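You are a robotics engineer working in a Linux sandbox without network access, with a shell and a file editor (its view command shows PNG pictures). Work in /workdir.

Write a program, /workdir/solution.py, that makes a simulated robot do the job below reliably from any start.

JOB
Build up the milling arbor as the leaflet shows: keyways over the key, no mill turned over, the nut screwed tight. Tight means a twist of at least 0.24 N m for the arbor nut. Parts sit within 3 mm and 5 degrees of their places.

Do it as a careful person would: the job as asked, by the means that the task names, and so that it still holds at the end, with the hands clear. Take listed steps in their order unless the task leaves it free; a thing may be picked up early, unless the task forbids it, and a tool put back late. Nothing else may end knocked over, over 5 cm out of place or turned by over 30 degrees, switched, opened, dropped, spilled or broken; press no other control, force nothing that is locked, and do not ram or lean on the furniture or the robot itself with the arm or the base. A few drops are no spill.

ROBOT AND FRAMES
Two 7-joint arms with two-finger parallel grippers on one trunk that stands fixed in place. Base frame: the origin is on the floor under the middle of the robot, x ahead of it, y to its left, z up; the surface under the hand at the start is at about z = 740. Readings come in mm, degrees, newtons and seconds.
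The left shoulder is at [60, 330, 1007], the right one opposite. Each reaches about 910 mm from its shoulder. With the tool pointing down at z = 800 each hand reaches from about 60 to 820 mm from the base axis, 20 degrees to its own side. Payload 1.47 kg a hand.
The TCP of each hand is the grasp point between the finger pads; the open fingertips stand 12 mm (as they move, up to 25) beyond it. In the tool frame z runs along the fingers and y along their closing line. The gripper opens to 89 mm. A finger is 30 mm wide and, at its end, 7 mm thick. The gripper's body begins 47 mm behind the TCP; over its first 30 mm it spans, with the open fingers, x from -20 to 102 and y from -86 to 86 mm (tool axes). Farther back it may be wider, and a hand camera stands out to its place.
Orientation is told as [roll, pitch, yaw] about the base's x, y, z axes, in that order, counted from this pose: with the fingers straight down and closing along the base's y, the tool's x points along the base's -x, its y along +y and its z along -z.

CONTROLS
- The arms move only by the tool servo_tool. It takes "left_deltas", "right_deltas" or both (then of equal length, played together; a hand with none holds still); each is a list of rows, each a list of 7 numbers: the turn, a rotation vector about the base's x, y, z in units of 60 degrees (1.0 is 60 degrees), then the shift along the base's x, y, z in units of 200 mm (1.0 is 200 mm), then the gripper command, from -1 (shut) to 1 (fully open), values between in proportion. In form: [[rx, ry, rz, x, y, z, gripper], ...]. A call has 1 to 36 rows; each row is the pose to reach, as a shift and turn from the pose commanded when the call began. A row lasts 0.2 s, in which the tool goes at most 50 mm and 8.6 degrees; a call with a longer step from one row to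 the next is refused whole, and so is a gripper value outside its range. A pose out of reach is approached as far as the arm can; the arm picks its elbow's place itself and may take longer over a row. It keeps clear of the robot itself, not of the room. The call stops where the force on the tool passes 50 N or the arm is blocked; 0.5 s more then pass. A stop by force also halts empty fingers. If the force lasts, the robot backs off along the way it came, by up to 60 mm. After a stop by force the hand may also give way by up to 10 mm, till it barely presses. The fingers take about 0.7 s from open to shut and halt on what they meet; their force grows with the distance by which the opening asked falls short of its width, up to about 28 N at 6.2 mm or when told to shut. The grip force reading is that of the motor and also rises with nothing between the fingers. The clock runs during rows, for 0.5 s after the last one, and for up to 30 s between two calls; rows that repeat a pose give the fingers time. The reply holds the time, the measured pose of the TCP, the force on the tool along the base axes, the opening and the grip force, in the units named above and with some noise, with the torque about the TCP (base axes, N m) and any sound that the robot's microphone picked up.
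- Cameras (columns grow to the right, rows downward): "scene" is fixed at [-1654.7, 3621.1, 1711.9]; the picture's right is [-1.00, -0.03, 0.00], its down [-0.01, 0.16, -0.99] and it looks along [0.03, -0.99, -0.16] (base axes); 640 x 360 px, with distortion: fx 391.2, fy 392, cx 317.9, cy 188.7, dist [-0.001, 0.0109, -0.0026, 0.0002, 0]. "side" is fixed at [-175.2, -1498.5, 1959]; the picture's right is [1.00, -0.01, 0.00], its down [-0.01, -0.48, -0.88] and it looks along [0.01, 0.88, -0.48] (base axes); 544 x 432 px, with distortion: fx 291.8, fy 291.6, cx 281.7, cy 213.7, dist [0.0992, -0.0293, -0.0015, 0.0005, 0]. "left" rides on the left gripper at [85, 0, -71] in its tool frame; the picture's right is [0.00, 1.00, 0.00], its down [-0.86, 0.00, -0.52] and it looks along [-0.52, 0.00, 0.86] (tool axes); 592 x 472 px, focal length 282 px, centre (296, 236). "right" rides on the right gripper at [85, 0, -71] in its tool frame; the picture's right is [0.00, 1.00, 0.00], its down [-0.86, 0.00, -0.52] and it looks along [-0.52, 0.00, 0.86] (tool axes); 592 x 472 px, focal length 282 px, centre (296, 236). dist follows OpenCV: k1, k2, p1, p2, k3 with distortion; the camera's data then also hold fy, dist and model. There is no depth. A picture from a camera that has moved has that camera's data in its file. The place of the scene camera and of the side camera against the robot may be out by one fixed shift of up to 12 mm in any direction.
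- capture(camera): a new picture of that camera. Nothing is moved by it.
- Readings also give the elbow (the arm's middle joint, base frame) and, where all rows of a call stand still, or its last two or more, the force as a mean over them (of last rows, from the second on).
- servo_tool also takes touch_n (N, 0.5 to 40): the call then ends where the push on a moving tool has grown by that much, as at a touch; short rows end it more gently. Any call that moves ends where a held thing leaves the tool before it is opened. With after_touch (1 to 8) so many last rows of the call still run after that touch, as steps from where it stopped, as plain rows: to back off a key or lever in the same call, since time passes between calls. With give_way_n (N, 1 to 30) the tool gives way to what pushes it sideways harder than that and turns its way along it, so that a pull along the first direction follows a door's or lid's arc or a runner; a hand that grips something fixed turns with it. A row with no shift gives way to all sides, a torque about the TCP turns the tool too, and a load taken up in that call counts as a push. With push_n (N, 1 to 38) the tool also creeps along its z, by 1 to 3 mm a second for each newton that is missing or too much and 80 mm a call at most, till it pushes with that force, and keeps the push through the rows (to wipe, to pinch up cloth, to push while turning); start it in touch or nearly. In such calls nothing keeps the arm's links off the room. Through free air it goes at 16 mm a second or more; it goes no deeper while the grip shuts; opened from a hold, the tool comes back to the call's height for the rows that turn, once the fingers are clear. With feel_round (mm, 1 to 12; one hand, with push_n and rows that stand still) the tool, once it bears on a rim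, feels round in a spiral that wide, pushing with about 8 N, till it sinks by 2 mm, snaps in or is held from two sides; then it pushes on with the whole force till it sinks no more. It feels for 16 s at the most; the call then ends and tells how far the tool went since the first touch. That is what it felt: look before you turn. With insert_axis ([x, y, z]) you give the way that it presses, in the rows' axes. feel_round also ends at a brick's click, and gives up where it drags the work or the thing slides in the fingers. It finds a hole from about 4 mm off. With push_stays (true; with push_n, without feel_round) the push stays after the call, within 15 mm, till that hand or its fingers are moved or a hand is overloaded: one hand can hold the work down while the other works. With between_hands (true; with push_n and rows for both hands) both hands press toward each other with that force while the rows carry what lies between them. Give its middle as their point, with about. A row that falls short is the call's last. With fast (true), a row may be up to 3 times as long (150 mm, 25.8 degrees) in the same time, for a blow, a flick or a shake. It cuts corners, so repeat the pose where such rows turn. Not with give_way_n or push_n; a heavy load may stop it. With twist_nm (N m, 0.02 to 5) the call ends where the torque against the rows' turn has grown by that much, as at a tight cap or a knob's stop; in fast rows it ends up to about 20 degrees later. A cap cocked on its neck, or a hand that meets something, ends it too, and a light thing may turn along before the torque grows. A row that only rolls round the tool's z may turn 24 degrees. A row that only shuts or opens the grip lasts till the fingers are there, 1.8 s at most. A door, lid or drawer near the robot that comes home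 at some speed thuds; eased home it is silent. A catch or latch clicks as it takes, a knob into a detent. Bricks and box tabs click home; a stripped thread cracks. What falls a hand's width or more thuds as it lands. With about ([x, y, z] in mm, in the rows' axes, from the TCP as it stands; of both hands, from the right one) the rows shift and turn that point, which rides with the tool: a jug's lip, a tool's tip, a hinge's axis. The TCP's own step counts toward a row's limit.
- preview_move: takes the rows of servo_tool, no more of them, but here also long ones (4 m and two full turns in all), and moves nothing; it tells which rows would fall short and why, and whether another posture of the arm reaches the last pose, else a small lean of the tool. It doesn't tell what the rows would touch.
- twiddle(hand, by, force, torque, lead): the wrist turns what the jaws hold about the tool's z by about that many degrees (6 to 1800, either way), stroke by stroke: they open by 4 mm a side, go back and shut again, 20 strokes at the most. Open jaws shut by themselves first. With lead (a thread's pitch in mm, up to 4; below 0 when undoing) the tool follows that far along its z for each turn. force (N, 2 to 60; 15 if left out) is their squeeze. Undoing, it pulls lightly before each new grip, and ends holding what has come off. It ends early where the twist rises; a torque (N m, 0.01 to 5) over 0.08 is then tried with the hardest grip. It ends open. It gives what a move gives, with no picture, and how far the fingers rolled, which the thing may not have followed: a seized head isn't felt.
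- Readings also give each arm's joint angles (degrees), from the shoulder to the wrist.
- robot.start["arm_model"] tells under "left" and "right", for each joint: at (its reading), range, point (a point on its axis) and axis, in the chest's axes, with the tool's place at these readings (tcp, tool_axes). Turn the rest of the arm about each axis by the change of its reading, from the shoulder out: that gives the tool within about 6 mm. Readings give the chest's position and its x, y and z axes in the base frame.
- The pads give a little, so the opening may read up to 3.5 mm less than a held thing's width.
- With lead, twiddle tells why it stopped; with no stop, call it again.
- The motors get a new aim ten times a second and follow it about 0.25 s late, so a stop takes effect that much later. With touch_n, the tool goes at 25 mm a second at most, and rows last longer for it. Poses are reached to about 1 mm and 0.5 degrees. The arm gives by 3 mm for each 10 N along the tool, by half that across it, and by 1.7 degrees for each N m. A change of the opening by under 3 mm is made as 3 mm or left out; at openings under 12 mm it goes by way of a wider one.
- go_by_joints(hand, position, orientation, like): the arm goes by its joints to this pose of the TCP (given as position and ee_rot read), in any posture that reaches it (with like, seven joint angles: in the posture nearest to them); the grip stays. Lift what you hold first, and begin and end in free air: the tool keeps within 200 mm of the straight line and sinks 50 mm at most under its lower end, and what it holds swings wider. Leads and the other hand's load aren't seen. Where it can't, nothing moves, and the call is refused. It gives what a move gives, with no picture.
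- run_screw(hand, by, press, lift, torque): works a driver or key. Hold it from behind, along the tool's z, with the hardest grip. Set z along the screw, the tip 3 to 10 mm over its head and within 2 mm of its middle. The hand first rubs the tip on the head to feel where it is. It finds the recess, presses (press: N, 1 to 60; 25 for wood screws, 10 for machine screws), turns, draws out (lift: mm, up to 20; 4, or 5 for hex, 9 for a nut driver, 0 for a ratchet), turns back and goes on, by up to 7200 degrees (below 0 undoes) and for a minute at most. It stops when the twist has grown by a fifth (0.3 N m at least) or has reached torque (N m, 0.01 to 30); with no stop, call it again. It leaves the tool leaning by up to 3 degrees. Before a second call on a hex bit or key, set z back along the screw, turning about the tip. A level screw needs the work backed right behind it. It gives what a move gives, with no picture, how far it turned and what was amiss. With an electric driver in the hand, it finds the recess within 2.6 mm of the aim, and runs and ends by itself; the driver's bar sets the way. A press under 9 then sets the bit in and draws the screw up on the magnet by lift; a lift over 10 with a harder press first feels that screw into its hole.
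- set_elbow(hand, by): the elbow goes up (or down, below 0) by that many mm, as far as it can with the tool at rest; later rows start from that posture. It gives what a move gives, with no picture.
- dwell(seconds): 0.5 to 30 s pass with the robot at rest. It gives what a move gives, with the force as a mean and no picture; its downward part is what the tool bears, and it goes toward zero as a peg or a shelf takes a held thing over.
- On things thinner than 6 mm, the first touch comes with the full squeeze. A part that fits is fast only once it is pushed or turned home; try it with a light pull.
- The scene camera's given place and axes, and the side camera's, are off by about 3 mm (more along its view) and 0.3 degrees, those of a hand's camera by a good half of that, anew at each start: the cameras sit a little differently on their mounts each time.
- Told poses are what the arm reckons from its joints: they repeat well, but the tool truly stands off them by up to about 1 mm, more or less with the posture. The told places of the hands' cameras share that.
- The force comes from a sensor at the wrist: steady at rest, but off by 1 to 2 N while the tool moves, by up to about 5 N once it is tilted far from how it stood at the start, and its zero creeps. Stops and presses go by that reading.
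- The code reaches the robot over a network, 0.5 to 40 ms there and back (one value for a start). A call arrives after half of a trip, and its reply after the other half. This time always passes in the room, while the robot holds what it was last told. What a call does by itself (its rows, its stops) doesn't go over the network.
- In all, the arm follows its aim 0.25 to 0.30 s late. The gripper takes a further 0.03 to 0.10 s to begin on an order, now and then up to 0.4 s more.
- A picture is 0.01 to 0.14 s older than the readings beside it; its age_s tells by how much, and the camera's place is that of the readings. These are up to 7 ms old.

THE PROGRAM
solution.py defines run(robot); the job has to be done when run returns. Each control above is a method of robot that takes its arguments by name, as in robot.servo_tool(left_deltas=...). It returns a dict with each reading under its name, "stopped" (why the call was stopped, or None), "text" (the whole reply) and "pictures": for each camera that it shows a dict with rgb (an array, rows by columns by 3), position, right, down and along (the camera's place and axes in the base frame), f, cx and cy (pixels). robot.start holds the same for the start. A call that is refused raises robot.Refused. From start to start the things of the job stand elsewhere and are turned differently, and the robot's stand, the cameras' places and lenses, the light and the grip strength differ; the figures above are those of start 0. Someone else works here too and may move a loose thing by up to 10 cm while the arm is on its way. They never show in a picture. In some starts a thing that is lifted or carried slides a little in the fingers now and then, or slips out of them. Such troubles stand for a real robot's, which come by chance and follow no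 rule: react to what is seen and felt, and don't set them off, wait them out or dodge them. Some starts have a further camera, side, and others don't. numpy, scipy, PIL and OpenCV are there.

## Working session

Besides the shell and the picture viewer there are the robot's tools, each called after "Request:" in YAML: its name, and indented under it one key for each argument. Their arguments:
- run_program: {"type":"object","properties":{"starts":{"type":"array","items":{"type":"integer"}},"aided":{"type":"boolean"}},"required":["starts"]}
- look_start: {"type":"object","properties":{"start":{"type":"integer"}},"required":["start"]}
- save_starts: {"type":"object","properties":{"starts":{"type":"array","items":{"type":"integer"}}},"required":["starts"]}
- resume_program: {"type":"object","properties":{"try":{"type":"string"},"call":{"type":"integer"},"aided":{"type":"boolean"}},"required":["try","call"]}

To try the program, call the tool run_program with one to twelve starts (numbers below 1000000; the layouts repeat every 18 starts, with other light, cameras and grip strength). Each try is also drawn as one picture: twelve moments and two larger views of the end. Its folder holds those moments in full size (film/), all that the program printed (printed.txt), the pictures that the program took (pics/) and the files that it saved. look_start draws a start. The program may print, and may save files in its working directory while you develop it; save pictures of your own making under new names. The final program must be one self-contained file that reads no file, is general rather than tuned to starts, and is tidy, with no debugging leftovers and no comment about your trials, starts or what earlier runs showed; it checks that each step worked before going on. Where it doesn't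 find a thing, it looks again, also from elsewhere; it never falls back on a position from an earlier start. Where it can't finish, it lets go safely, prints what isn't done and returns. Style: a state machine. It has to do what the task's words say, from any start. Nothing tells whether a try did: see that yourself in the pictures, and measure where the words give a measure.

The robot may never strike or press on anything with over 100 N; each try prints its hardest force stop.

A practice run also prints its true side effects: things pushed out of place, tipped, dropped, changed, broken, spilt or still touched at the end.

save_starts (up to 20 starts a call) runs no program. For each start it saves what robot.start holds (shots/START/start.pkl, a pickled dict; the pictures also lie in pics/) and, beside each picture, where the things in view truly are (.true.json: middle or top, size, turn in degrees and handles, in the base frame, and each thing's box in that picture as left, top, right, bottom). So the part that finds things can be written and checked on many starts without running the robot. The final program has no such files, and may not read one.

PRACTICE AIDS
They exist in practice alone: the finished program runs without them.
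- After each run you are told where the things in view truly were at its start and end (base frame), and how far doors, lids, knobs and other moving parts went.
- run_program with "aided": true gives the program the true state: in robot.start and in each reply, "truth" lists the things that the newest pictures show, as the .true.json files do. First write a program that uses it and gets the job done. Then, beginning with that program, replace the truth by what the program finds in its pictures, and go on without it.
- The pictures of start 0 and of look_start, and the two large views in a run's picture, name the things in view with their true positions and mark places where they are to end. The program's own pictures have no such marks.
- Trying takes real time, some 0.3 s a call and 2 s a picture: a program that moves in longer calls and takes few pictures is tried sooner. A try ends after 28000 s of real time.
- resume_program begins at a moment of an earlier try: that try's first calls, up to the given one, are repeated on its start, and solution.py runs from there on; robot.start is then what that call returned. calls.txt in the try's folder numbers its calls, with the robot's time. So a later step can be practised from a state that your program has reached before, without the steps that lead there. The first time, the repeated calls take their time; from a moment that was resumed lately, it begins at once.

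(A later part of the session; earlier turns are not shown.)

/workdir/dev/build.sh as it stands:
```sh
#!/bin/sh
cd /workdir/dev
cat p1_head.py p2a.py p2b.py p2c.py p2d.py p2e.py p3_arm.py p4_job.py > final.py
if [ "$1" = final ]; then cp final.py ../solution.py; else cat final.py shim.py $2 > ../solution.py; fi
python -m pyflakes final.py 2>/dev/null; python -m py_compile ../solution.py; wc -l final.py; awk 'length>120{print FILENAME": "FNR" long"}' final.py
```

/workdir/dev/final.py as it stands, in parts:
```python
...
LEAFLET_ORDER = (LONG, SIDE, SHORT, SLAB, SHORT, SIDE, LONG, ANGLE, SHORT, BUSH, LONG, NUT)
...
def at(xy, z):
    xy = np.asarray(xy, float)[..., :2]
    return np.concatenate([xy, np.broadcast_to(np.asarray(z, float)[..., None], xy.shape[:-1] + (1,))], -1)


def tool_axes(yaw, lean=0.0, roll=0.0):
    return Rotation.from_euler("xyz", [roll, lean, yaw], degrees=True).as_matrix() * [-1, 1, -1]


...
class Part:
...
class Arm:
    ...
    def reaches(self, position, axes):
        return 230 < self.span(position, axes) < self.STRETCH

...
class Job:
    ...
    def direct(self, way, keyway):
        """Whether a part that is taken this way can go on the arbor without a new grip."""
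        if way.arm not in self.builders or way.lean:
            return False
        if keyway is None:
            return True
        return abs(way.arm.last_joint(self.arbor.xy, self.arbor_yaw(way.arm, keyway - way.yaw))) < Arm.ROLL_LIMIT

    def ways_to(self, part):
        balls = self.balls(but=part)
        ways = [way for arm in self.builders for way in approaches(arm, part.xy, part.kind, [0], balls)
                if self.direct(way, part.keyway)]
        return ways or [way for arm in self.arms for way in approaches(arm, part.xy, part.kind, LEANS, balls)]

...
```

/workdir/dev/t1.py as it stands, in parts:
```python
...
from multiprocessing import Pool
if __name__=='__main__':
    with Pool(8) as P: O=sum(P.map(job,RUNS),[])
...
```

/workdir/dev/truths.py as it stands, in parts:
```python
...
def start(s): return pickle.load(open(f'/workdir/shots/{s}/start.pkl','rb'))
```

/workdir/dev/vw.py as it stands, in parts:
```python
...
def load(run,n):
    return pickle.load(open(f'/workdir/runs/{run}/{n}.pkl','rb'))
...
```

```bash
cd /workdir/dev; ./build.sh final; L=$(ls -d ../runs/*_start1040 | tail -1); grep -v "capture\|go_by" $L/log.txt | cut -c1-200 | head -120
```

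```text
1529 final.py
STATE survey 10 long collar 
= parts Arbor(xy=array([590., -50.]), key=180.0) Leaflet(right=array([ 769.  , -214.93]), left=array([780.  , 204.93])) [('long ', 648.0, -64.0), ('arbor', 466.0, -30.0)]
STATE choose 10 long collar 
= way [648.5 -63.5] None right right 140.0 -20.0 71.2
STATE inspect 10 long collar 
16 1228.0 servo r  [655.1, -65.3, 885.6] [-0.1, -20.3, 140.1] F [0.4, 0.2, 0.2] w 41.2 q [15, 53, 4, 50, 13, 87, 56] 
17 1229.6 servo r  [654.2, -66.2, 805.1] [0.3, -20.0, 139.9] F [-0.2, -0.1, 0.4] w 41.2 q [15, 57, 4, 57, 13, 76, 54] 
= find_face inspect long collar [647.78 -63.43] sc 0.965 kw 79.4 pl 0.79  off [-0.72  0.07] TRUE ([647.0, -62.0, 748.0], 'kw', 80.0, 'tilt', 0)
= find_lie inspect long collar [647.42 -63.33 748.23] tilt 1 toward -0 pl 0.82 TRUE ([647.0, -62.0, 748.0], 'kw', 80.0, 'tilt', 0)
= find_face inspect long collar [647.8  -63.42] sc 0.966 kw 79.4 pl 0.79  off [ 0.38 -0.09] TRUE ([647.0, -62.0, 748.0], 'kw', 80.0, 'tilt', 0)
STATE drag 10 long collar 
19 1236.0 servo r  [654.5, -65.9, 885.1] [0.0, -19.8, 140.0] F [-0.2, 0.0, 0.0] w 41.2 q [15, 53, 4, 51, 13, 86, 56] 
20 1238.0 servo r  [610.1, -85.4, 1029.9] [0.0, -19.9, 140.0] F [0.2, 0.1, 0.2] w 41.2 q [14, 39, 5, 51, 13, 99, 59] 
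22 1240.9 servo r  [653.9, -65.8, 883.2] [-0.1, -20.3, 140.1] F [-0.2, 0.1, 0.0] w 0.0 q [15, 53, 4, 51, 13, 86, 56] 
23 1242.3 servo r  [653.7, -66.0, 843.6] [-0.1, -19.9, 139.6] F [0.0, 0.2, 0.0] w 0.0 q [15, 53, 4, 56, 13, 80, 55] 
24 1247.3 servo r {'touch_n': 3} [654.1, -65.9, 783.4] [-0.1, -19.9, 139.6] F [0.0, 0.1, 0.7] w 0.0 q [15, 57, 4, 59, 13, 73, 53] ['stopped in row 23 (right hand): TOUCH']
25 1252.5 servo r {'push_n': 4} [679.3, -113.7, 767.4] [-0.2, -19.7, 139.7] F [-2.0, -0.6, 6.2] w 0.0 q [11, 63, 3, 52, 13, 76, 49] 
26 1253.9 servo r  [678.7, -113.7, 800.8] [-0.1, -19.9, 139.6] F [0.3, 0.0, 0.2] w 0.0 q [11, 60, 3, 51, 13, 79, 50] 
STATE survey 10 long collar 
27 1256.3 servo r  [625.4, -131.8, 1030.2] [0.2, -19.9, 139.5] F [0.0, 0.2, 0.0] w 0.0 q [10, 40, 4, 49, 13, 102, 55] 
= parts Arbor(xy=array([590., -50.]), key=180.0) Leaflet(right=array([ 769.  , -213.43]), left=array([780.  , 206.43])) [('long ', 656.0, -95.0), ('arbor', 466.0, -32.0)]
STATE choose 10 long collar 
= way [656. -95.] None left right -180.0 -12.0 51.4
STATE inspect 10 long collar 
43 1283.4 servo r  [654.2, -94.5, 893.6] [-0.1, -11.9, 180.0] F [0.2, 0.1, 0.1] w 40.5 q [19, 51, 1, 51, 2, 88, 20] 
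44 1285.0 servo r  [654.2, -94.7, 804.9] [0.4, -12.0, 179.9] F [-0.2, 0.3, 0.0] w 40.5 q [19, 54, 1, 59, 2, 76, 19] 
= find_face inspect long collar [653.49 -92.66] sc 1.057 kw -77.8 pl 0.55  off [-2.51  2.34] TRUE ([655.0, -91.0, 754.0], 'kw', 131.0, 'tilt', 90)
= find_lie inspect long collar [655.04 -92.31 753.68] tilt 89 toward 130 pl 0.78 TRUE ([655.0, -91.0, 754.0], 'kw', 131.0, 'tilt', 90)
STATE lay_flat 10 long collar 
46 1288.7 servo r  [653.7, -95.9, 894.6] [-0.1, -12.0, 180.0] F [0.2, 0.2, 0.0] w 40.5 q [19, 50, 1, 52, 2, 88, 20] 
47 1290.7 servo r  [610.3, -112.6, 1030.0] [-0.1, -12.0, -180.0] F [0.4, 0.1, -0.1] w 40.5 q [18, 38, 2, 50, 3, 102, 20] 
49 1293.5 servo r  [658.7, -91.9, 870.4] [-0.1, -12.0, -180.0] F [0.2, -0.1, 0.3] w 40.5 q [19, 53, 2, 51, 2, 86, 20] 
50 1294.9 servo r  [659.2, -92.7, 809.6] [-0.1, -12.0, 180.0] F [0.0, 0.0, 0.0] w 40.5 q [19, 55, 1, 57, 2, 78, 19] 
51 1298.5 servo r {'touch_n': 3} [659.2, -93.1, 772.0] [-0.1, -12.0, 180.0] F [0.0, 0.2, 0.3] w 40.5 q [19, 58, 1, 58, 2, 74, 19] 
52 1300.1 servo r  [659.3, -93.1, 772.2] [-0.1, -12.0, 180.0] F [0.1, 0.2, 0.6] w 16.0 q [19, 58, 1, 58, 2, 74, 19] 
53 1301.5 servo r  [659.0, -92.5, 797.0] [0.4, -12.1, 179.9] F [0.0, 0.1, -0.6] w 16.0 q [19, 57, 1, 56, 2, 77, 19] 
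STATE ferry 10 long collar ('bottom 765.1', array([ 0.  ,  0.  , 16.26]), '0.0')
54 1303.2 servo r  [618.0, -179.8, 804.4] [-0.1, -11.9, 170.4] F [0.1, -0.1, 0.0] w 16.0 q [13, 39, 0, 86, 5, 65, 20] 
55 1306.2 servo r {'touch_n': 3} [618.8, -180.0, 772.4] [-0.1, -11.9, 170.4] F [0.3, 0.3, 0.0] w 16.0 q [13, 42, 0, 86, 5, 61, 20] ['stopped in row 13 (right hand): TOUCH']
56 1307.8 servo r  [618.8, -180.0, 772.4] [-0.1, -11.9, 170.4] F [0.0, 0.4, -0.1] w 40.5 q [13, 42, 0, 87, 5, 61, 20] 
57 1309.0 servo r  [617.6, -179.8, 804.6] [-0.1, -11.9, 170.4] F [0.2, 0.1, 0.0] w 40.8 q [13, 39, 0, 86, 5, 65, 20] 
STATE choose 10 long collar 
= way [ 615.5  -179.41] 170.4 right right 80.0 0 0.0
STATE inspect 10 long collar 
58 1311.5 servo r  [617.6, -179.4, 1029.3] [0.2, -12.1, 169.9] F [-0.1, 0.0, -0.3] w 40.8 q [13, 33, 0, 59, 4, 98, 23] 
60 1316.5 servo r  [615.6, -178.8, 800.9] [0.3, 0.1, 80.0] F [0.3, 0.1, -0.3] w 40.5 q [15, 31, 0, 101, 0, 46, 115] 
= find_face inspect long collar [ 614.97 -188.83] sc 0.940 kw -39.8 pl 0.56  off [-0.53 -9.42] TRUE ([616.0, -178.0, 754.0], 'kw', 81.0, 'tilt', 90)
= find_lie inspect long collar [ 616.55 -179.87  753.68] tilt 89 toward 81 pl 0.79 TRUE ([616.0, -178.0, 754.0], 'kw', 81.0, 'tilt', 90)
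STATE lay_flat 10 long collar 
62 1320.8 servo r  [614.8, -178.5, 1030.2] [-0.1, 0.2, 80.0] F [0.2, 0.4, -0.2] w 40.8 q [16, 19, -1, 81, 0, 79, 115] 
64 1324.3 servo r  [615.9, -185.3, 810.0] [0.1, -15.9, 79.6] F [0.5, 0.2, -0.1] w 40.5 q [0, 28, 11, 108, 15, 38, 98] 
65 1327.9 servo r {'touch_n': 3} [616.0, -185.2, 771.6] [0.2, -15.9, 79.6] F [0.4, 0.6, 0.1] w 40.5 q [0, 33, 10, 108, 16, 34, 97] 
66 1329.5 servo r  [616.1, -185.2, 771.8] [0.1, -15.9, 79.6] F [0.5, 0.7, 0.4] w 26.8 q [0, 33, 10, 108, 16, 34, 97] 
67 1330.9 servo r  [616.1, -185.1, 797.1] [0.2, -15.9, 80.1] F [0.5, 0.5, -0.5] w 26.8 q [0, 30, 10, 108, 16, 37, 97] 
STATE ferry 10 long collar ('bottom 763.8', array([ 0.  ,  0.  , 17.99]), '0.0')
68 1333.3 servo r  [621.9, -234.8, 806.5] [-0.2, 27.8, 69.8] F [0.2, 0.1, -0.7] w 26.8 q [24, 43, -8, 82, -16, 72, 134] 
69 1336.7 servo r {'touch_n': 3} [622.2, -235.3, 771.7] [-0.2, 27.8, 69.8] F [0.2, 0.0, 0.4] w 26.8 q [24, 46, -8, 82, -16, 69, 135] ['stopped in row 14 (right hand): TOUCH']
70 1338.1 servo r  [622.2, -235.3, 771.7] [-0.2, 27.8, 69.8] F [0.2, 0.3, 0.1] w 40.8 q [24, 46, -8, 82, -16, 69, 135] 
71 1339.3 servo r  [621.2, -235.7, 806.3] [0.2, 27.7, 70.1] F [0.2, 0.3, -0.1] w 40.8 q [24, 43, -9, 82, -16, 72, 134] 
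STATE choose 10 long collar 
= way [ 619.36 -243.19] 69.8 right right -180.0 0 0.0
STATE inspect 10 long collar 
72 1341.8 servo r  [621.2, -235.3, 1029.4] [0.0, 27.9, 70.1] F [0.1, 0.2, 0.0] w 40.8 q [25, 36, -11, 58, -16, 102, 124] 
74 1347.2 servo r  [619.3, -243.2, 801.9] [0.1, 0.0, 180.0] F [0.4, 0.4, -0.2] w 40.8 q [8, 30, 0, 104, 0, 45, 9] 
= find_face inspect long collar [ 622.16 -233.51] sc 0.979 kw 55.9 pl 0.84  off [2.8  9.69] TRUE ([623.0, -232.0, 748.0], 'kw', 55.0, 'tilt', 0)
STATE grasp 10 long collar 
76 1348.7 servo r  [622.3, -233.1, 788.3] [0.1, 0.0, 180.0] F [0.3, 0.3, -0.2] w 40.8 q [9, 32, 0, 103, 0, 44, 10] 
77 1351.4 servo r {'touch_n': 2} [622.5, -233.2, 763.5] [0.1, 0.0, 180.0] F [0.5, 0.2, 0.6] w 40.8 q [9, 35, 0, 103, 0, 41, 10] ['stopped in row 11 (right hand): TOUCH']
78 1352.6 servo r  [622.2, -233.4, 765.2] [0.1, 0.0, 180.0] F [0.4, 0.2, 0.1] w 40.8 q [9, 34, 0, 103, 0, 41, 10] 
79 1354.2 servo r  [622.2, -233.4, 765.0] [0.1, 0.0, 180.0] F [0.4, 0.1, 0.2] w 26.8 q [9, 34, 0, 103, 0, 41, 10] 
= find_face grasp long collar [ 621.93 -233.35] sc 0.981 kw 56.6 pl 0.95  off [-0.24  0.15] TRUE ([623.0, -231.0, 748.0], 'kw', 55.0, 'tilt', 0)
81 1356.0 servo r  [622.2, -233.6, 803.4] [0.1, 0.0, 180.0] F [0.3, 0.2, -0.7] w 26.8 q [9, 30, 0, 103, 0, 46, 10] 
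STATE carry 10 long collar ('bottom 778.4', array([-0.27, -0.  ,  9.  ]), '-123.7')
82 1360.5 servo r  [634.1, -213.8, 803.0] [-0.1, -0.1, -53.6] F [0.2, 0.0, -0.4] w 26.8 q [-9, 35, 24, 98, -18, 49, -103] 
83 1362.7 servo r  [633.9, -214.6, 983.4] [0.0, -0.1, -53.6] F [0.3, 0.2, -0.7] w 26.8 q [-10, 24, 28, 84, -11, 73, -107] 
84 1364.7 servo r  [589.8, -51.4, 980.1] [-0.1, -0.1, -53.6] F [0.2, 0.2, -0.6] w 26.8 q [4, 28, 31, 80, -14, 75, -89] 
= find_face carry long collar [589.01 -51.38] sc 0.999 kw 166.0 pl 0.67  off [-0.95  0.27] TRUE ([589.0, -49.0, 963.0], 'kw', -178.0, 'tilt', 0)
STATE find_tip 10 long collar ('bottom 955.1', array([-0.27, -0.  ,  9.  ]), '-123.7')
86 1366.0 servo r  [590.9, -51.5, 975.4] [0.3, 0.2, -53.5] F [0.2, 0.5, -0.5] w 26.8 q [4, 28, 31, 81, -14, 73, -90] 
87 1368.0 servo r {'touch_n': 4} [590.9, -51.6, 961.2] [0.3, 0.2, -53.6] F [0.5, 0.1, -0.4] w 26.8 q [3, 28, 31, 83, -15, 71, -89] 
STATE pass_shoulder 10 long collar ('bottom 936.2', array([-0.27,  0.  ,  9.  ]), '-123.7')
88 1370.8 servo r {'touch_n': 11} [590.8, -51.9, 947.8] [0.3, 0.2, -53.6] F [0.4, 0.4, -0.4] w 26.8 q [3, 29, 31, 85, -15, 69, -89] 
STATE thread 10 long collar ('bottom 922.8', array([-0.27,  0.  ,  9.  ]), '-123.7')
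89 1372.4 servo r {'touch_n': 11} [590.7, -51.7, 942.5] [0.3, 0.1, -53.6] F [-1.2, -0.9, 5.3] w 26.8 q [3, 29, 30, 85, -15, 68, -89] 
90 1374.2 servo r  [590.7, -51.8, 942.5] [0.3, 0.2, -53.6] F [0.3, 0.2, 0.0] w 40.8 q [3, 29, 30, 85, -15, 68, -89] 
91 1375.6 servo r  [590.9, -51.6, 982.9] [-0.3, 0.3, -53.6] F [0.5, 0.3, -0.3] w 40.8 q [4, 28, 31, 79, -14, 75, -90] 
STATE check 10 long collar 
92 1378.0 servo r  [550.4, -46.6, 987.1] [0.0, 0.0, -7.1] F [0.3, 0.3, -0.1] w 88.8 q [-2, 22, 40, 90, -15, 72, -133] 
= gap_on_arbor check long collar -1.75 TRUE ([590.0, -50.0, 926.0], 'kw', -178.0, 'tilt', 0)
STATE align 10 long collar 
94 1381.5 servo r  [575.7, -136.8, 986.3] [-0.2, 0.0, -90.3] F [0.0, 0.4, 0.1] w 88.8 q [-2, 16, 26, 94, -7, 70, -64] 
95 1382.9 servo r  [575.4, -136.0, 925.1] [0.0, 0.0, -90.2] F [0.3, 0.2, -0.1] w 88.8 q [-1, 19, 25, 101, -9, 61, -62] 
= keyway_on_arbor align long collar 181.25 TRUE ([590.0, -50.0, 926.0], 'kw', -178.0, 'tilt', 0)
97 1384.4 servo r  [574.8, -137.6, 986.9] [0.0, 0.0, -90.2] F [0.3, 0.6, 0.1] w 88.8 q [-2, 16, 26, 95, -7, 70, -64] 
cpu 19.841890589000002
```

```bash
cd /workdir/dev; cat off2.py; ls ../shots | wc -l; ls ../shots/0 ../shots/0/pics; head -c 900 ../shots/0/pics/*scene*.true.json; ls ../runs/047_start1036 ../runs/03*_start8* 2>/dev/null | head -30
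```

```text
import sys,pickle,glob; sys.path.insert(0,'/workdir/dev')
from final import *
class R: start=pickle.load(open(sorted(glob.glob('/workdir/shots/*/start.pkl'))[0],'rb'))
J=Job(R); J.done=10; J.arbor=Arbor(np.array([590.,-50]),180.); J.leaflet=Leaflet(np.array([762.7,-214.9]),np.array([777.3,204.9]))
B=J.balls(); B=B[B[:,2]>PLATE_TOP+5]; isA=np.linalg.norm(B[:,:2]-J.arbor.xy,axis=1)<1
xy=np.array([647.,-62]); op=ready_opening(LONG)
for arm in J.arms:
  rows=[]
  for lean in LEANS:
    for yaw in np.arange(-180.,180,10):
        ax=tool_axes(yaw,lean); p=grasp_point(xy,LONG,yaw,lean); h=p+HOVER*UP
        if abs(arm.last_joint(p,yaw))>160: continue
        span=max(np.linalg.norm(arm.wrist(q,ax)-arm.shoulder) for q in (p,h))
        if span>660: continue
        way=[p,*np.linspace(h,arm.entry(h,ax),7)]
        a=[clearance(arm,s,ax,op,B[isA]) for s in way]; l=min(clearance(arm,s,ax,op,B[~isA]) for s in way)
        rows.append((min(min(a),l,641-span),yaw,lean,round(span),np.round(a).astype(int).tolist(),round(l)))
  for r in sorted(rows,key=lambda r:-r[0])[:5]: print(arm.name,*r)
18
../shots/0:
pics
start.pkl

../shots/0/pics:
000_left.json
000_left.png
000_left.true.json
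000_right.json
000_right.png
000_right.true.json
000_scene.json
000_scene.png
000_scene.true.json
000_side.json
000_side.png
000_side.true.json
{"time_s": 0.0, "things": [{"name": "long collar", "centre": [701.0, 177.0, 748.0], "size": [27.0, 27.0, 16.0], "yaw": 25.0, "tilt": 0, "foot_top_z": [740.0, 756.0]}, {"name": "side mill", "centre": [718.0, -254.0, 745.0], "size": [52.0, 52.0, 10.0], "yaw": -160.0, "tilt": 0, "foot_top_z": [740.0, 750.0]}, {"name": "short collar", "centre": [436.0, 153.0, 744.0], "size": [27.0, 27.0, 9.0], "yaw": 65.0, "tilt": 0, "foot_top_z": [740.0, 749.0]}, {"name": "slab mill", "centre": [446.0, -62.0, 750.0], "size": [42.0, 42.0, 20.0], "yaw": 153.0, "tilt": 0, "foot_top_z": [740.0, 760.0]}, {"name": "short collar", "centre": [498.0, 34.0, 744.0], "size": [27.0, 27.0, 9.0], "yaw": -45.0, "tilt": 0, "foot_top_z": [740.0, 749.0]}, {"name": "side mill", "centre": [731.0, -168.0, 745.0], "size": [52.0, 52.0, 10.0], "yaw": 152.0, "tilt": 0, "foot_top_z": [740.0, 750.0]}, {"name": "long collar", "centre":../runs/034_start80:
calls.txt
film.png
log.txt
printed.txt
solution.py

../runs/034_start81:
calls.txt
film.png
log.txt
printed.txt
rec.pkl
solution.py

../runs/034_start82:
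calls.txt
film.png
log.txt
printed.txt
rec.pkl
solution.py

../runs/034_start83:
calls.txt
film.png
log.txt
printed.txt
solution.py
```

```bash
cd /workdir/dev; cat > off4.py <<'E'
import sys,pickle,glob,re,importlib.util,time; sys.path.insert(0,'/workdir/dev')
import numpy as np
from numpy import array
import final as new
sp=importlib.util.spec_from_file_location('old','/workdir/runs/047_start1036/solution.py'); old=importlib.util.module_from_spec(sp); sys.modules['old']=old; sp.loader.exec_module(old)
from multiprocessing import Pool
lay={}
for f in sorted(glob.glob('/workdir/runs/0[23]*/log.txt')):
    s=int(re.search(r'start(\d+)',f)[1]); l=next((l for l in open(f) if l.startswith('= parts Arbor')),None)
    if l and 'Leaflet' in l and l.count("('")==12: lay[s%18]=l
def one(k):
    class R: start=pickle.load(open(f'/workdir/shots/{k}/start.pkl','rb'))
    out=[]
    for M in (old,new):
        Arbor,Leaflet=M.Arbor,M.Leaflet
        a,lf,ps=eval(lay[k][8:].replace(') Leaflet','), Leaflet').replace(') [(','), [('))
        J=M.Job(R); J.arbor=a; J.leaflet=lf
        K={x.name[:5]:x for x in M.LEAFLET_ORDER}
        J.parts=[M.Part(K[n],np.array([x,y])) for n,x,y in ps]
        J.builders=[arm for arm in J.arms if arm.reaches(M.at(a.xy,M.CLEAR_Z),M.tool_axes(0))]
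        row=[]
        for p in J.parts:
            J.done=M.LEAFLET_ORDER.index(p.kind); w=J.ways_to(p)
            b=min(w,key=lambda w:w.cost,default=None)
            row.append('  none ' if b is None else '%3d%s%3.0f'%(len(w),'d' if J.direct(b,None) else 'F',b.cost))
        out.append(' '.join(row))
    return k,out,min(np.linalg.norm(p.xy-a.xy) for p in J.parts)
if __name__=='__main__':
    with Pool(2) as P:
        for k,o,d in P.map(one,sorted(lay)): print('%2d'%k,o[0],'near %.0f'%d); print('  ',o[1])
E
time python off4.py
```

```text
 0  54d  0   3d 30  64d  0  64d  0  19d  9  23d  1  27d  0  32d  0  92F 33  32d  0 210F  8  32d  0 near 98
    54d  0   3d 36  64d  0  64d  0  22d 12  17d  0  27d  1  32d  0 116F 43  32d  0 308F  8  32d  0
 1  32d  0  32d  0  16d  0  32d  0   5d 12   4d  5  32d  0  28d  0  28d  0  28d  5   1d 38  32d  0 near 83
    32d  0  32d  0  14d  0  32d  0  39F 40   4d  5  32d  0  28d  0  28d  0  28d  5   1d 39  32d  0
 2  32d  0  32d  0 174F  8  58d  0  64d  0   5d 15  26d  2  56d  0  56d  0  32d  0  32d  0  32d  0 near 128
    32d  0  32d  0 266F  8  58d  0  64d  0   1d 14  22d  3  56d  0  56d  0  32d  0  32d  0  32d  0
 3  32d  0  32d  0  32d  0  32d  0  11d 13  32d  0  64d  0  64d  0  14d  4  32d  0  64d  0  32d  0 near 119
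    32d  0  32d  0  32d  0  32d  0  10d 10  32d  0  64d  0  64d  0  11d  4  32d  0  64d  0  32d  0
 4 578F  0  32d  0  32d  0   7d 12   4d  7  32d  0  32d  0  27d  0  32d  0  28d  0   3d 26  32d  0 near 93
   822F  0  32d  0  32d  0   8d 21   3d  7  32d  0  32d  0  21d  0  32d  0  28d  1   2d 14  32d  0
 5  64d  0 134F  8  64d  0  64d  0  32d  0  56d  0  32d  0  64d  0 107F 16  32d  0  32d  0  32d  0 near 123
    64d  0 168F  8  64d  0  64d  0  32d  0  56d  0  32d  0  64d  0 174F 17  32d  0  32d  0  32d  0
 6  14d  9 453F  0  32d  0  32d  0  32d  0  32d  0  32d  0  12d  1  26d  3  32d  0  32d  0  32d  0 near 107
    24d 12 620F  0  32d  0  32d  0  32d  0  32d  0  32d  0  13d  3  25d  5  32d  0  32d  0  32d  0
 7  32d  0  17F 55  32d  0 516F  0  32d  0  28d  0  32d  0  32d  0 130F 16 116F 24  32d  0  32d  0 near 127
    32d  0  47F 55  32d  0 748F  0  32d  0  28d  0  32d  0  32d  0 215F 16 235F 24  32d  0  32d  0
 8  32d  0  32d  0  32d  0  72F 34  32d  0  32d  0  35d  5  39d  0  30d  0  64d  0  38d  0  32d  0 near 107
    32d  0  32d  0  32d  0 106F 36  32d  0  32d  0  35d  5  35d  3  32d  0  64d  0  43d  0  32d  0
 9  27d  0  64d  0  52d  2 164F  8  32d  0  64d  0   5d 10  57d  0  32d  0  32d  0  32d  0  32d  0 near 98
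    28d  0  64d  0  46d  7 222F  8  32d  0  64d  0   6d 17  58d  0  32d  0  32d  0  32d  0  32d  0
10  32d  0  14d  2  32d  0 477F  0   8d 23  32d  0  32d  0 514F  0  32d  0  27F 25  32d  0  27d  0 near 94
    32d  0  14d  2  32d  0 676F  0   7d 22  32d  0  32d  0 644F  0  32d  0  69F 30  32d  0  27d  1
11  28d  0 100F 26  32d  0 539F  0  32d  0 487F  0   8d 11  16d  3  32d  0  32d  0   6d 19  32d  0 near 93
    28d  0 207F 28  32d  0 767F  0  32d  0 735F  0  12d 11  16d  3  32d  0  32d  0   6d 30  32d  0
12  32d  0  32d  0  29d  0 196F 16  32d  0   6d  5  32d  0  32d  0  32d  0 434F  0  32d  0  32d  0 near 91
    32d  0  32d  0  29d  0 272F 16  32d  0   6d 31  32d  3  32d  0  32d  0 583F  0  32d  0  32d  0
13  32d  0 448F  0  32d  0  27d  4  28d  0  32d  0   8d  4  32d  0  32d  0   5d 13  32d  0  32d  0 near 91
    32d  0 615F  0  32d  0  27d  6  28d  0  32d  0  10d 23  32d  0  32d  0   4d 31  32d  0  32d  0
14   7d 26  64d  0   4d  8  32d  0  26d  8  32d  0  32d  0  32d  0  54d  0  64d  0  64d  0  54d  0 near 98
    11d 13  64d  0   3d  8  32d  0  40d  8  32d  0  32d  0  32d  0  54d  0  64d  0  64d  0  54d  0
15  32d  0  64d  0  32d  0   5d 21  57d  0  17d  3  64d  0  64d  0  56d  0  32d  0  53d  1  89F 16 near 91
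    32d  0  64d  0  32d  0   5d 34  58d  0  27d  4  64d  0  64d  0  56d  0  32d  0  54d  1  75F 19
16  10d  5 543F  0  32d  0  27d  0  32d  0  32d  0   8d  5  78F 18   9d  5 440F  0  32d  0  32d  0 near 90
    10d 13 756F  0  32d  0  27d  0  32d  0  32d  0   7d 27 108F 14   5d  5 593F  0  32d  0  32d  0
17  32d  1  32d  0  32d  0  27d  0   4F 39  28d  0 513F  0  32d  0   7F 71  29d  0 480F  0  32d  0 near 90
    32d  1  32d  0  32d  0  27d  0   2d 40  29d  0 638F  0  32d  0  50F 71  29d  0 705F  0  32d  0
real	0m17.598s
user	0m30.405s
sys	0m0.103s
```

```bash
cd /workdir/dev; ./build.sh final; md5sum ../solution.py
```

```text
1529 final.py
3ba8e0974cbdc5536fbefcfd08d42212  ../solution.py
```

Request:
run_program:
  starts: [1048,1049,1050,1051,1052,1053,1054,1055,1056,1057,1058,1059]

```text
start 1048: the program ran to its end; ended at 926 s after 388 calls; force stops 0; side effects: none; picture: runs/054_start1048/film.png
truly, at the start (base frame, mm): long collar middle [739.0, -255.0, 748.0], turned 141.0 degrees; side mill middle [507.0, -374.0, 745.0], turned -138.0 degrees; short collar middle [634.0, -97.0, 744.0], turned 133.0 degrees; slab mill middle [676.0, -277.0, 750.0], turned 165.0 degrees; short collar middle [745.0, -158.0, 744.0], turned -116.0 degrees; side mill middle [577.0, -543.0, 745.0], turned -42.0 degrees; long collar middle [620.0, 165.0, 748.0], turned 99.0 degrees; angle mill middle [758.0, -469.0, 745.0], turned 168.0 degrees; short collar middle [511.0, 113.0, 744.0], turned 174.0 degrees; running bush middle [689.0, -347.0, 751.0], turned 55.0 degrees; long collar middle [455.0, 77.0, 748.0], turned -24.0 degrees; arbor nut middle [662.0, 44.0, 747.0], turned 27.0 degrees
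truly, at the end (base frame, mm): side mill middle [590.0, -250.0, 807.0], turned -91.0 degrees; slab mill middle [590.0, -250.0, 831.0], turned -91.0 degrees; side mill middle [590.0, -250.0, 855.0], turned -91.0 degrees; long collar middle [590.0, -250.0, 926.0], turned -88.0 degrees; angle mill middle [590.0, -250.0, 881.0], turned -90.0 degrees; running bush middle [590.0, -250.0, 907.0], turned -89.0 degrees; arbor nut middle [590.0, -250.0, 941.0], turned 146.0 degrees
The arbor is built up and its nut is tightened with 0.30 N m.

start 1049: the program ran to its end; ended at 968 s after 417 calls; force stops 0; side effects: none; picture: runs/054_start1049/film.png
truly, at the start (base frame, mm): long collar middle [495.0, 417.0, 748.0], turned 16.0 degrees; side mill middle [519.0, 14.0, 745.0], turned 9.0 degrees; short collar middle [520.0, 135.0, 744.0], turned 82.0 degrees; slab mill middle [494.0, -213.0, 750.0], turned 81.0 degrees; short collar middle [757.0, 94.0, 744.0], turned -113.0 degrees; side mill middle [734.0, -82.0, 745.0], turned -151.0 degrees; long collar middle [703.0, 237.0, 748.0], turned -35.0 degrees; angle mill middle [489.0, -102.0, 745.0], turned -136.0 degrees; short collar middle [731.0, 163.0, 744.0], turned -49.0 degrees; running bush middle [656.0, -203.0, 751.0], turned 102.0 degrees; long collar middle [509.0, 206.0, 748.0], turned -30.0 degrees; arbor nut middle [707.0, 307.0, 747.0], turned -2.0 degrees
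truly, at the end (base frame, mm): long collar middle [640.0, 0.0, 926.0], turned -89.0 degrees; side mill middle [640.0, 0.0, 807.0], turned -92.0 degrees; slab mill middle [640.0, 0.0, 831.0], turned -89.0 degrees; side mill middle [640.0, 0.0, 855.0], turned -91.0 degrees; angle mill middle [640.0, 0.0, 881.0], turned -90.0 degrees; running bush middle [640.0, 0.0, 907.0], turned -88.0 degrees; arbor nut middle [640.0, 0.0, 941.0], turned -67.0 degrees
side mill: it is not where it was seen
The arbor is built up and its nut is tightened with 0.30 N m.

start 1050: the program ran to its end; ended at 972 s after 413 calls; force stops 0; side effects: none; picture: runs/054_start1050/film.png
truly, at the start (base frame, mm): long collar middle [687.0, 107.0, 748.0], turned 86.0 degrees; side mill middle [680.0, -123.0, 745.0], turned 87.0 degrees; short collar middle [701.0, 258.0, 744.0], turned -55.0 degrees; slab mill middle [570.0, -132.0, 750.0], turned 100.0 degrees; short collar middle [657.0, 315.0, 744.0], turned -100.0 degrees; side mill middle [604.0, -1.0, 745.0], turned -5.0 degrees; long collar middle [594.0, 425.0, 748.0], turned 89.0 degrees; angle mill middle [566.0, 254.0, 745.0], turned 115.0 degrees; short collar middle [492.0, 492.0, 744.0], turned -123.0 degrees; running bush middle [379.0, -94.0, 751.0], turned 133.0 degrees; long collar middle [429.0, 275.0, 748.0], turned 139.0 degrees; arbor nut middle [437.0, 547.0, 747.0], turned 155.0 degrees
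truly, at the end (base frame, mm): long collar middle [590.0, 150.0, 926.0], turned -92.0 degrees; side mill middle [590.0, 150.0, 807.0], turned -92.0 degrees; slab mill middle [590.0, 150.0, 831.0], turned -93.0 degrees; side mill middle [590.0, 150.0, 855.0], turned -91.0 degrees; angle mill middle [590.0, 150.0, 881.0], turned -91.0 degrees; running bush middle [590.0, 150.0, 907.0], turned -90.0 degrees; arbor nut middle [590.0, 150.0, 941.0], turned -108.0 degrees; cover nut middle [570.0, -530.0, 747.0], turned 90.0 degrees; wear plate middle [560.0, -660.0, 759.0], turned -90.0 degrees; cover nut middle [640.0, -530.0, 747.0], turned 90.0 degrees; plate rest middle [560.0, -660.0, 748.0], turned -90.0 degrees
side mill: it is not where it was seen
The arbor is built up and its nut is tightened with 0.25 N m.

start 1051: the program ran to its end; ended at 1169 s after 531 calls; force stops 0; side effects: none; picture: runs/054_start1051/film.png
truly, at the start (base frame, mm): long collar middle [719.0, 228.0, 748.0], turned -154.0 degrees; side mill middle [769.0, 55.0, 745.0], turned 87.0 degrees; short collar middle [788.0, 439.0, 744.0], turned -121.0 degrees; slab mill middle [619.0, -218.0, 750.0], turned 153.0 degrees; short collar middle [567.0, 288.0, 744.0], turned 4.0 degrees; side mill middle [603.0, -23.0, 745.0], turned 108.0 degrees; long collar middle [601.0, 341.0, 748.0], turned 169.0 degrees; angle mill middle [500.0, -76.0, 745.0], turned 86.0 degrees; short collar middle [637.0, 259.0, 744.0], turned -1.0 degrees; running bush middle [759.0, -91.0, 751.0], turned 145.0 degrees; long collar middle [695.0, 298.0, 748.0], turned -138.0 degrees; arbor nut middle [679.0, 431.0, 747.0], turned -154.0 degrees
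truly, at the end (base frame, mm): long collar middle [640.0, 100.0, 926.0], turned -88.0 degrees; side mill middle [640.0, 100.0, 855.0], turned -89.0 degrees; short collar middle [640.0, 100.0, 891.0], turned -89.0 degrees; slab mill middle [640.0, 100.0, 831.0], turned -92.0 degrees; side mill middle [640.0, 100.0, 807.0], turned -92.0 degrees; angle mill middle [640.0, 100.0, 881.0], turned -91.0 degrees; running bush middle [640.0, 100.0, 907.0], turned -88.0 degrees; arbor nut middle [640.0, 100.0, 941.0], turned -57.0 degrees; cover nut middle [620.0, -580.0, 747.0], turned 90.0 degrees
long collar: it is not where it was seen
short collar: the left hand lost its load
short collar: the left hand lost its load
side mill: it has shifted in the fingers
long collar: the left hand lost its load
The arbor is built up and its nut is tightened with 0.30 N m.

start 1052: the program ran to its end; ended at 1019 s after 456 calls; force stops 0; side effects: none; picture: runs/054_start1052/film.png
truly, at the start (base frame, mm): long collar middle [553.0, -49.0, 748.0], turned 132.0 degrees; side mill middle [617.0, -255.0, 745.0], turned 57.0 degrees; short collar middle [605.0, 199.0, 744.0], turned 38.0 degrees; slab mill middle [729.0, 30.0, 750.0], turned -88.0 degrees; short collar middle [520.0, 298.0, 744.0], turned 67.0 degrees; side mill middle [716.0, -91.0, 745.0], turned 101.0 degrees; long collar middle [653.0, -46.0, 748.0], turned -105.0 degrees; angle mill middle [500.0, 109.0, 745.0], turned -35.0 degrees; short collar middle [695.0, 153.0, 744.0], turned -137.0 degrees; running bush middle [564.0, -125.0, 751.0], turned -15.0 degrees; long collar middle [684.0, 240.0, 748.0], turned -116.0 degrees; arbor nut middle [565.0, 384.0, 747.0], turned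 64.0 degrees
truly, at the end (base frame, mm): side mill middle [590.0, 50.0, 855.0], turned -90.0 degrees; slab mill middle [590.0, 50.0, 831.0], turned -91.0 degrees; short collar middle [590.0, 50.0, 891.0], turned -88.0 degrees; side mill middle [590.0, 50.0, 807.0], turned -91.0 degrees; angle mill middle [590.0, 50.0, 881.0], turned -90.0 degrees; running bush middle [590.0, 50.0, 907.0], turned -88.0 degrees; long collar middle [590.0, 50.0, 926.0], turned -89.0 degrees; arbor nut middle [590.0, 50.0, 941.0], turned 139.0 degrees; cover nut middle [570.0, -630.0, 747.0], turned 90.0 degrees
long collar: it does not lie flat
long collar: it is not where it was seen
long collar: it does not lie flat
The arbor is built up and its nut is tightened with 0.30 N m.

start 1053: the program ran to its end; ended at 858 s after 370 calls; force stops 0; side effects: none; picture: runs/054_start1053/film.png
truly, at the start (base frame, mm): long collar middle [605.0, 176.0, 748.0], turned 138.0 degrees; side mill middle [457.0, -96.0, 745.0], turned -141.0 degrees; short collar middle [638.0, 394.0, 744.0], turned -154.0 degrees; slab mill middle [747.0, -144.0, 750.0], turned -96.0 degrees; short collar middle [505.0, 115.0, 744.0], turned 60.0 degrees; side mill middle [436.0, 65.0, 745.0], turned 114.0 degrees; long collar middle [464.0, 386.0, 748.0], turned 163.0 degrees; angle mill middle [610.0, -90.0, 745.0], turned -88.0 degrees; short collar middle [664.0, 217.0, 744.0], turned 57.0 degrees; running bush middle [520.0, -297.0, 751.0], turned 85.0 degrees; long collar middle [676.0, 100.0, 748.0], turned -146.0 degrees; arbor nut middle [594.0, 289.0, 747.0], turned -39.0 degrees
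truly, at the end (base frame, mm): side mill middle [590.0, 50.0, 855.0], turned -91.0 degrees; slab mill middle [590.0, 50.0, 831.0], turned -90.0 degrees; side mill middle [590.0, 50.0, 807.0], turned -92.0 degrees; angle mill middle [590.0, 50.0, 881.0], turned -91.0 degrees; running bush middle [590.0, 50.0, 907.0], turned -88.0 degrees; long collar middle [590.0, 50.0, 926.0], turned -89.0 degrees; arbor nut middle [590.0, 50.0, 941.0], turned 47.0 degrees; cover nut middle [570.0, -630.0, 747.0], turned 90.0 degrees
The arbor is built up and its nut is tightened with 0.30 N m.

start 1054: the program ran to its end; ended at 1000 s after 461 calls; force stops 0; side effects: none; picture: runs/054_start1054/film.png
truly, at the start (base frame, mm): long collar middle [546.0, 414.0, 748.0], turned -55.0 degrees; side mill middle [664.0, 183.0, 745.0], turned 18.0 degrees; short collar middle [633.0, 328.0, 744.0], turned 70.0 degrees; slab mill middle [632.0, -271.0, 750.0], turned -13.0 degrees; short collar middle [541.0, 311.0, 744.0], turned -18.0 degrees; side mill middle [570.0, -116.0, 745.0], turned -67.0 degrees; long collar middle [639.0, 483.0, 748.0], turned -126.0 degrees; angle mill middle [653.0, -154.0, 745.0], turned -164.0 degrees; short collar middle [682.0, 110.0, 744.0], turned 119.0 degrees; running bush middle [770.0, -150.0, 751.0], turned 3.0 degrees; long collar middle [446.0, 237.0, 748.0], turned 47.0 degrees; arbor nut middle [554.0, 206.0, 747.0], turned 7.0 degrees
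truly, at the end (base frame, mm): side mill middle [590.0, 100.0, 855.0], turned -91.0 degrees; slab mill middle [590.0, 100.0, 831.0], turned -89.0 degrees; side mill middle [590.0, 100.0, 807.0], turned -90.0 degrees; long collar middle [590.0, 100.0, 926.0], turned -90.0 degrees; angle mill middle [590.0, 100.0, 881.0], turned -91.0 degrees; running bush middle [590.0, 100.0, 907.0], turned -90.0 degrees; arbor nut middle [590.0, 100.0, 941.0], turned 14.0 degrees; cover nut middle [570.0, -580.0, 747.0], turned 90.0 degrees
short collar: it is not where it was seen
angle mill: the right hand lost its load
The arbor is built up and its nut is tightened with 0.30 N m.

start 1055: the program ran to its end; ended at 1437 s after 786 calls; force stops 0; side effects: ga angle on the floor; picture: runs/054_start1055/film.png
truly, at the start (base frame, mm): long collar middle [686.0, 9.0, 748.0], turned -53.0 degrees; side mill middle [766.0, -61.0, 745.0], turned -63.0 degrees; short collar middle [587.0, 460.0, 744.0], turned 24.0 degrees; slab mill middle [629.0, -174.0, 750.0], turned -69.0 degrees; short collar middle [692.0, 351.0, 744.0], turned 123.0 degrees; side mill middle [559.0, -304.0, 745.0], turned -26.0 degrees; long collar middle [562.0, 151.0, 748.0], turned -125.0 degrees; angle mill middle [613.0, -8.0, 745.0], turned -8.0 degrees; short collar middle [600.0, 297.0, 744.0], turned 107.0 degrees; running bush middle [405.0, -88.0, 751.0], turned 160.0 degrees; long collar middle [628.0, 230.0, 748.0], turned -139.0 degrees; arbor nut middle [597.0, 370.0, 747.0], turned -88.0 degrees
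truly, at the end (base frame, mm): long collar middle [640.0, 100.0, 868.0], turned -89.0 degrees; side mill middle [640.0, 100.0, 855.0], turned -89.0 degrees; short collar middle [587.0, 460.0, 744.0], turned 24.0 degrees; slab mill middle [640.0, 100.0, 831.0], turned -89.0 degrees; side mill middle [640.0, 100.0, 807.0], turned -91.0 degrees; long collar middle [562.0, 151.0, 748.0], turned -125.0 degrees; running bush middle [405.0, -88.0, 751.0], turned 160.0 degrees; arbor nut middle [597.0, 370.0, 747.0], turned -88.0 degrees; cover nut middle [620.0, -580.0, 747.0], turned 90.0 degrees
angle mill: the left hand lost its load
angle mill: the left hand lost its load
angle mill: it is not on the arbor
angle mill: it does not lie flat
angle mill: it does not lie flat
angle mill: it does not lie flat
angle mill: it does not lie flat
angle mill: it does not lie flat
angle mill: it does not lie flat
angle mill: it does not lie flat
angle mill: it does not lie flat
angle mill: it does not lie flat
angle mill: it does not lie flat
angle mill: it does not lie flat
Not done: angle mill, short collar, running bush, long collar, arbor nut

start 1056: the program ran to its end; ended at 992 s after 396 calls; force stops 0; side effects: none; picture: runs/054_start1056/film.png
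truly, at the start (base frame, mm): long collar middle [654.0, 338.0, 748.0], turned -99.0 degrees; side mill middle [555.0, 66.0, 745.0], turned 17.0 degrees; short collar middle [713.0, 228.0, 744.0], turned -14.0 degrees; slab mill middle [709.0, -7.0, 750.0], turned 151.0 degrees; short collar middle [709.0, 311.0, 744.0], turned -177.0 degrees; side mill middle [505.0, -216.0, 745.0], turned 178.0 degrees; long collar middle [499.0, 255.0, 748.0], turned 11.0 degrees; angle mill middle [561.0, -121.0, 745.0], turned -16.0 degrees; short collar middle [478.0, 364.0, 744.0], turned -143.0 degrees; running bush middle [691.0, -243.0, 751.0], turned 69.0 degrees; long collar middle [679.0, 415.0, 748.0], turned -142.0 degrees; arbor nut middle [607.0, 255.0, 747.0], turned -100.0 degrees
truly, at the end (base frame, mm): side mill middle [640.0, 100.0, 855.0], turned -91.0 degrees; slab mill middle [640.0, 100.0, 831.0], turned -93.0 degrees; side mill middle [640.0, 100.0, 807.0], turned -91.0 degrees; angle mill middle [640.0, 100.0, 881.0], turned -93.0 degrees; running bush middle [640.0, 100.0, 907.0], turned -92.0 degrees; long collar middle [640.0, 100.0, 926.0], turned -94.0 degrees; arbor nut middle [640.0, 100.0, 941.0], turned -15.0 degrees; cover nut middle [620.0, -580.0, 747.0], turned 90.0 degrees
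The arbor is built up and its nut is tightened with 0.25 N m.

start 1057: the program ran to its end; ended at 946 s after 419 calls; force stops 0; side effects: none; picture: runs/054_start1057/film.png
truly, at the start (base frame, mm): long collar middle [417.0, 58.0, 748.0], turned -11.0 degrees; side mill middle [483.0, -52.0, 745.0], turned -145.0 degrees; short collar middle [634.0, 314.0, 744.0], turned 46.0 degrees; slab mill middle [477.0, 172.0, 750.0], turned -156.0 degrees; short collar middle [488.0, 247.0, 744.0], turned 70.0 degrees; side mill middle [686.0, -167.0, 745.0], turned -155.0 degrees; long collar middle [674.0, 122.0, 748.0], turned -10.0 degrees; angle mill middle [620.0, -85.0, 745.0], turned -173.0 degrees; short collar middle [444.0, 508.0, 744.0], turned 93.0 degrees; running bush middle [522.0, 88.0, 751.0], turned -158.0 degrees; long collar middle [591.0, 483.0, 748.0], turned 70.0 degrees; arbor nut middle [565.0, 394.0, 747.0], turned -6.0 degrees
truly, at the end (base frame, mm): side mill middle [590.0, 150.0, 807.0], turned -93.0 degrees; slab mill middle [590.0, 150.0, 831.0], turned -92.0 degrees; side mill middle [590.0, 150.0, 855.0], turned -91.0 degrees; long collar middle [590.0, 150.0, 926.0], turned -87.0 degrees; angle mill middle [590.0, 150.0, 881.0], turned -91.0 degrees; short collar middle [590.0, 150.0, 891.0], turned -88.0 degrees; running bush middle [590.0, 150.0, 907.0], turned -87.0 degrees; arbor nut middle [590.0, 150.0, 941.0], turned 92.0 degrees; cover nut middle [570.0, -530.0, 747.0], turned 90.0 degrees; wear plate middle [560.0, -660.0, 759.0], turned -90.0 degrees; cover nut middle [640.0, -530.0, 747.0], turned 90.0 degrees; plate rest middle [560.0, -660.0, 748.0], turned -90.0 degrees
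The arbor is built up and its nut is tightened with 0.30 N m.

start 1058: the program ran to its end; ended at 978 s after 430 calls; force stops 0; side effects: none; picture: runs/054_start1058/film.png
truly, at the start (base frame, mm): long collar middle [713.0, 281.0, 748.0], turned 139.0 degrees; side mill middle [556.0, -431.0, 745.0], turned -22.0 degrees; short collar middle [730.0, 131.0, 744.0], turned -30.0 degrees; slab mill middle [717.0, -412.0, 750.0], turned -163.0 degrees; short collar middle [671.0, 19.0, 744.0], turned -101.0 degrees; side mill middle [376.0, -250.0, 745.0], turned 108.0 degrees; long collar middle [688.0, -44.0, 748.0], turned 172.0 degrees; angle mill middle [596.0, -221.0, 745.0], turned -99.0 degrees; short collar middle [588.0, 65.0, 744.0], turned 36.0 degrees; running bush middle [500.0, -181.0, 751.0], turned -36.0 degrees; long collar middle [378.0, 244.0, 748.0], turned 39.0 degrees; arbor nut middle [468.0, -31.0, 747.0], turned -152.0 degrees
truly, at the end (base frame, mm): side mill middle [590.0, -50.0, 855.0], turned -90.0 degrees; short collar middle [590.0, -50.0, 891.0], turned -88.0 degrees; slab mill middle [590.0, -50.0, 831.0], turned -90.0 degrees; side mill middle [590.0, -50.0, 807.0], turned -89.0 degrees; long collar middle [590.0, -50.0, 926.0], turned -89.0 degrees; angle mill middle [590.0, -50.0, 881.0], turned -91.0 degrees; running bush middle [590.0, -50.0, 907.0], turned -88.0 degrees; arbor nut middle [590.0, -50.0, 941.0], turned -106.0 degrees
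side mill: the right hand lost its load
The arbor is built up and its nut is tightened with 0.30 N m.

start 1059: the program ran to its end; ended at 1100 s after 508 calls; force stops 0; side effects: none; picture: runs/054_start1059/film.png
truly, at the start (base frame, mm): long collar middle [357.0, 216.0, 748.0], turned -130.0 degrees; side mill middle [437.0, 176.0, 745.0], turned 3.0 degrees; short collar middle [465.0, 43.0, 744.0], turned 1.0 degrees; slab mill middle [668.0, 37.0, 750.0], turned 88.0 degrees; short collar middle [585.0, 367.0, 744.0], turned -93.0 degrees; side mill middle [702.0, -45.0, 745.0], turned -28.0 degrees; long collar middle [587.0, 118.0, 748.0], turned -157.0 degrees; angle mill middle [418.0, -86.0, 745.0], turned -29.0 degrees; short collar middle [587.0, -147.0, 744.0], turned 71.0 degrees; running bush middle [639.0, -351.0, 751.0], turned -26.0 degrees; long collar middle [641.0, 148.0, 748.0], turned 103.0 degrees; arbor nut middle [728.0, 64.0, 747.0], turned -49.0 degrees
truly, at the end (base frame, mm): long collar middle [590.0, 0.0, 926.0], turned -88.0 degrees; side mill middle [590.0, 0.0, 807.0], turned -90.0 degrees; slab mill middle [590.0, 0.0, 831.0], turned -90.0 degrees; short collar middle [590.0, 0.0, 891.0], turned -88.0 degrees; side mill middle [590.0, 0.0, 855.0], turned -90.0 degrees; angle mill middle [590.0, 0.0, 881.0], turned -92.0 degrees; running bush middle [590.0, 0.0, 907.0], turned -88.0 degrees; arbor nut middle [590.0, 0.0, 941.0], turned 78.0 degrees
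side mill: the left hand lost its load
side mill: the left hand lost its load
angle mill: it does not go down the arbor
The arbor is built up and its nut is tightened with 0.30 N m.
```

```bash
cd /workdir/runs/054_start1055; ls; ls pics | wc -l; ls pics | grep png | tr '\n' ' ' | cut -c1-3000; grep -c . calls.txt
```

```text
calls.txt
film
film.png
pics
printed.txt
solution.py
484
000_left.png 000_right.png 000_scene.png 000_side.png 003_left.png 006_left.png 008_left.png 012_right.png 014_right.png 016_right.png 021_left.png 025_left.png 027_left.png 030_left.png 032_left.png 035_left.png 041_left.png 047_left.png 053_left.png 067_left.png 074_right.png 080_right.png 093_left.png 099_left.png 105_left.png 116_left.png 121_left.png 127_left.png 134_left.png 144_left.png 150_right.png 156_right.png 168_left.png 173_left.png 179_left.png 189_left.png 193_left.png 198_left.png 203_left.png 210_left.png 220_left.png 225_right.png 231_right.png 242_left.png 247_left.png 252_left.png 262_left.png 267_left.png 272_left.png 277_left.png 287_left.png 291_left.png 296_left.png 301_left.png 307_left.png 309_left.png 311_left.png 315_right.png 317_right.png 319_right.png 323_left.png 328_left.png 337_left.png 340_left.png 342_left.png 344_left.png 347_right.png 349_right.png 351_right.png 354_right.png 356_right.png 358_right.png 360_right.png 363_left.png 365_left.png 367_left.png 369_left.png 374_right.png 385_right.png 387_right.png 389_right.png 392_left.png 394_left.png 396_left.png 398_left.png 400_left.png 402_left.png 404_left.png 407_right.png 410_right.png 412_right.png 414_right.png 418_left.png 429_left.png 431_left.png 433_left.png 436_right.png 438_right.png 440_right.png 442_right.png 444_right.png 446_right.png 448_right.png 452_left.png 454_left.png 456_left.png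 458_left.png 462_right.png 473_right.png 475_right.png 477_right.png 480_left.png 482_left.png 484_left.png 486_left.png 488_left.png 490_left.png 492_left.png 495_right.png 497_right.png 500_right.png 502_right.png 506_left.png 517_left.png 519_left.png 521_left.png 524_right.png 526_right.png 528_right.png 530_right.png 532_right.png 534_right.png 536_right.png 539_left.png 541_left.png 543_left.png 545_left.png 550_right.png 560_right.png 562_right.png 564_right.png 567_left.png 569_left.png 571_left.png 573_left.png 576_left.png 578_left.png 580_left.png 583_right.png 585_right.png 587_right.png 589_right.png 593_left.png 604_left.png 606_left.png 608_left.png 611_right.png 613_right.png 615_right.png 617_right.png 619_right.png 621_right.png 623_right.png 626_left.png 628_left.png 630_left.png 632_left.png 637_right.png 647_right.png 649_right.png 651_right.png 654_left.png 656_left.png 658_left.png 660_left.png 662_left.png 664_left.png 666_left.png 670_right.png 672_right.png 674_right.png 676_right.png 680_left.png 689_left.png 691_left.png 693_left.png 696_right.png 699_right.png 701_right.png 703_right.png 705_right.png 707_right.png 709_right.png 712_left.png 714_left.png 716_left.png 718_left.png 722_right.png 733_right.png 735_right.png 737_right.png 740_left.png 742_left.png 744_left.png 746_left.png 748_left.png 750_left.png 752_left.png 755_right.png 757_right.png 759_right.png 761_right.png 765_left.png 776_left.png 778_left.png 780_left.png 783_right.png 785_right.png 787_right.png 789_right.png 791_right.png 793_right.png 795_right.png 798_l
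786
```

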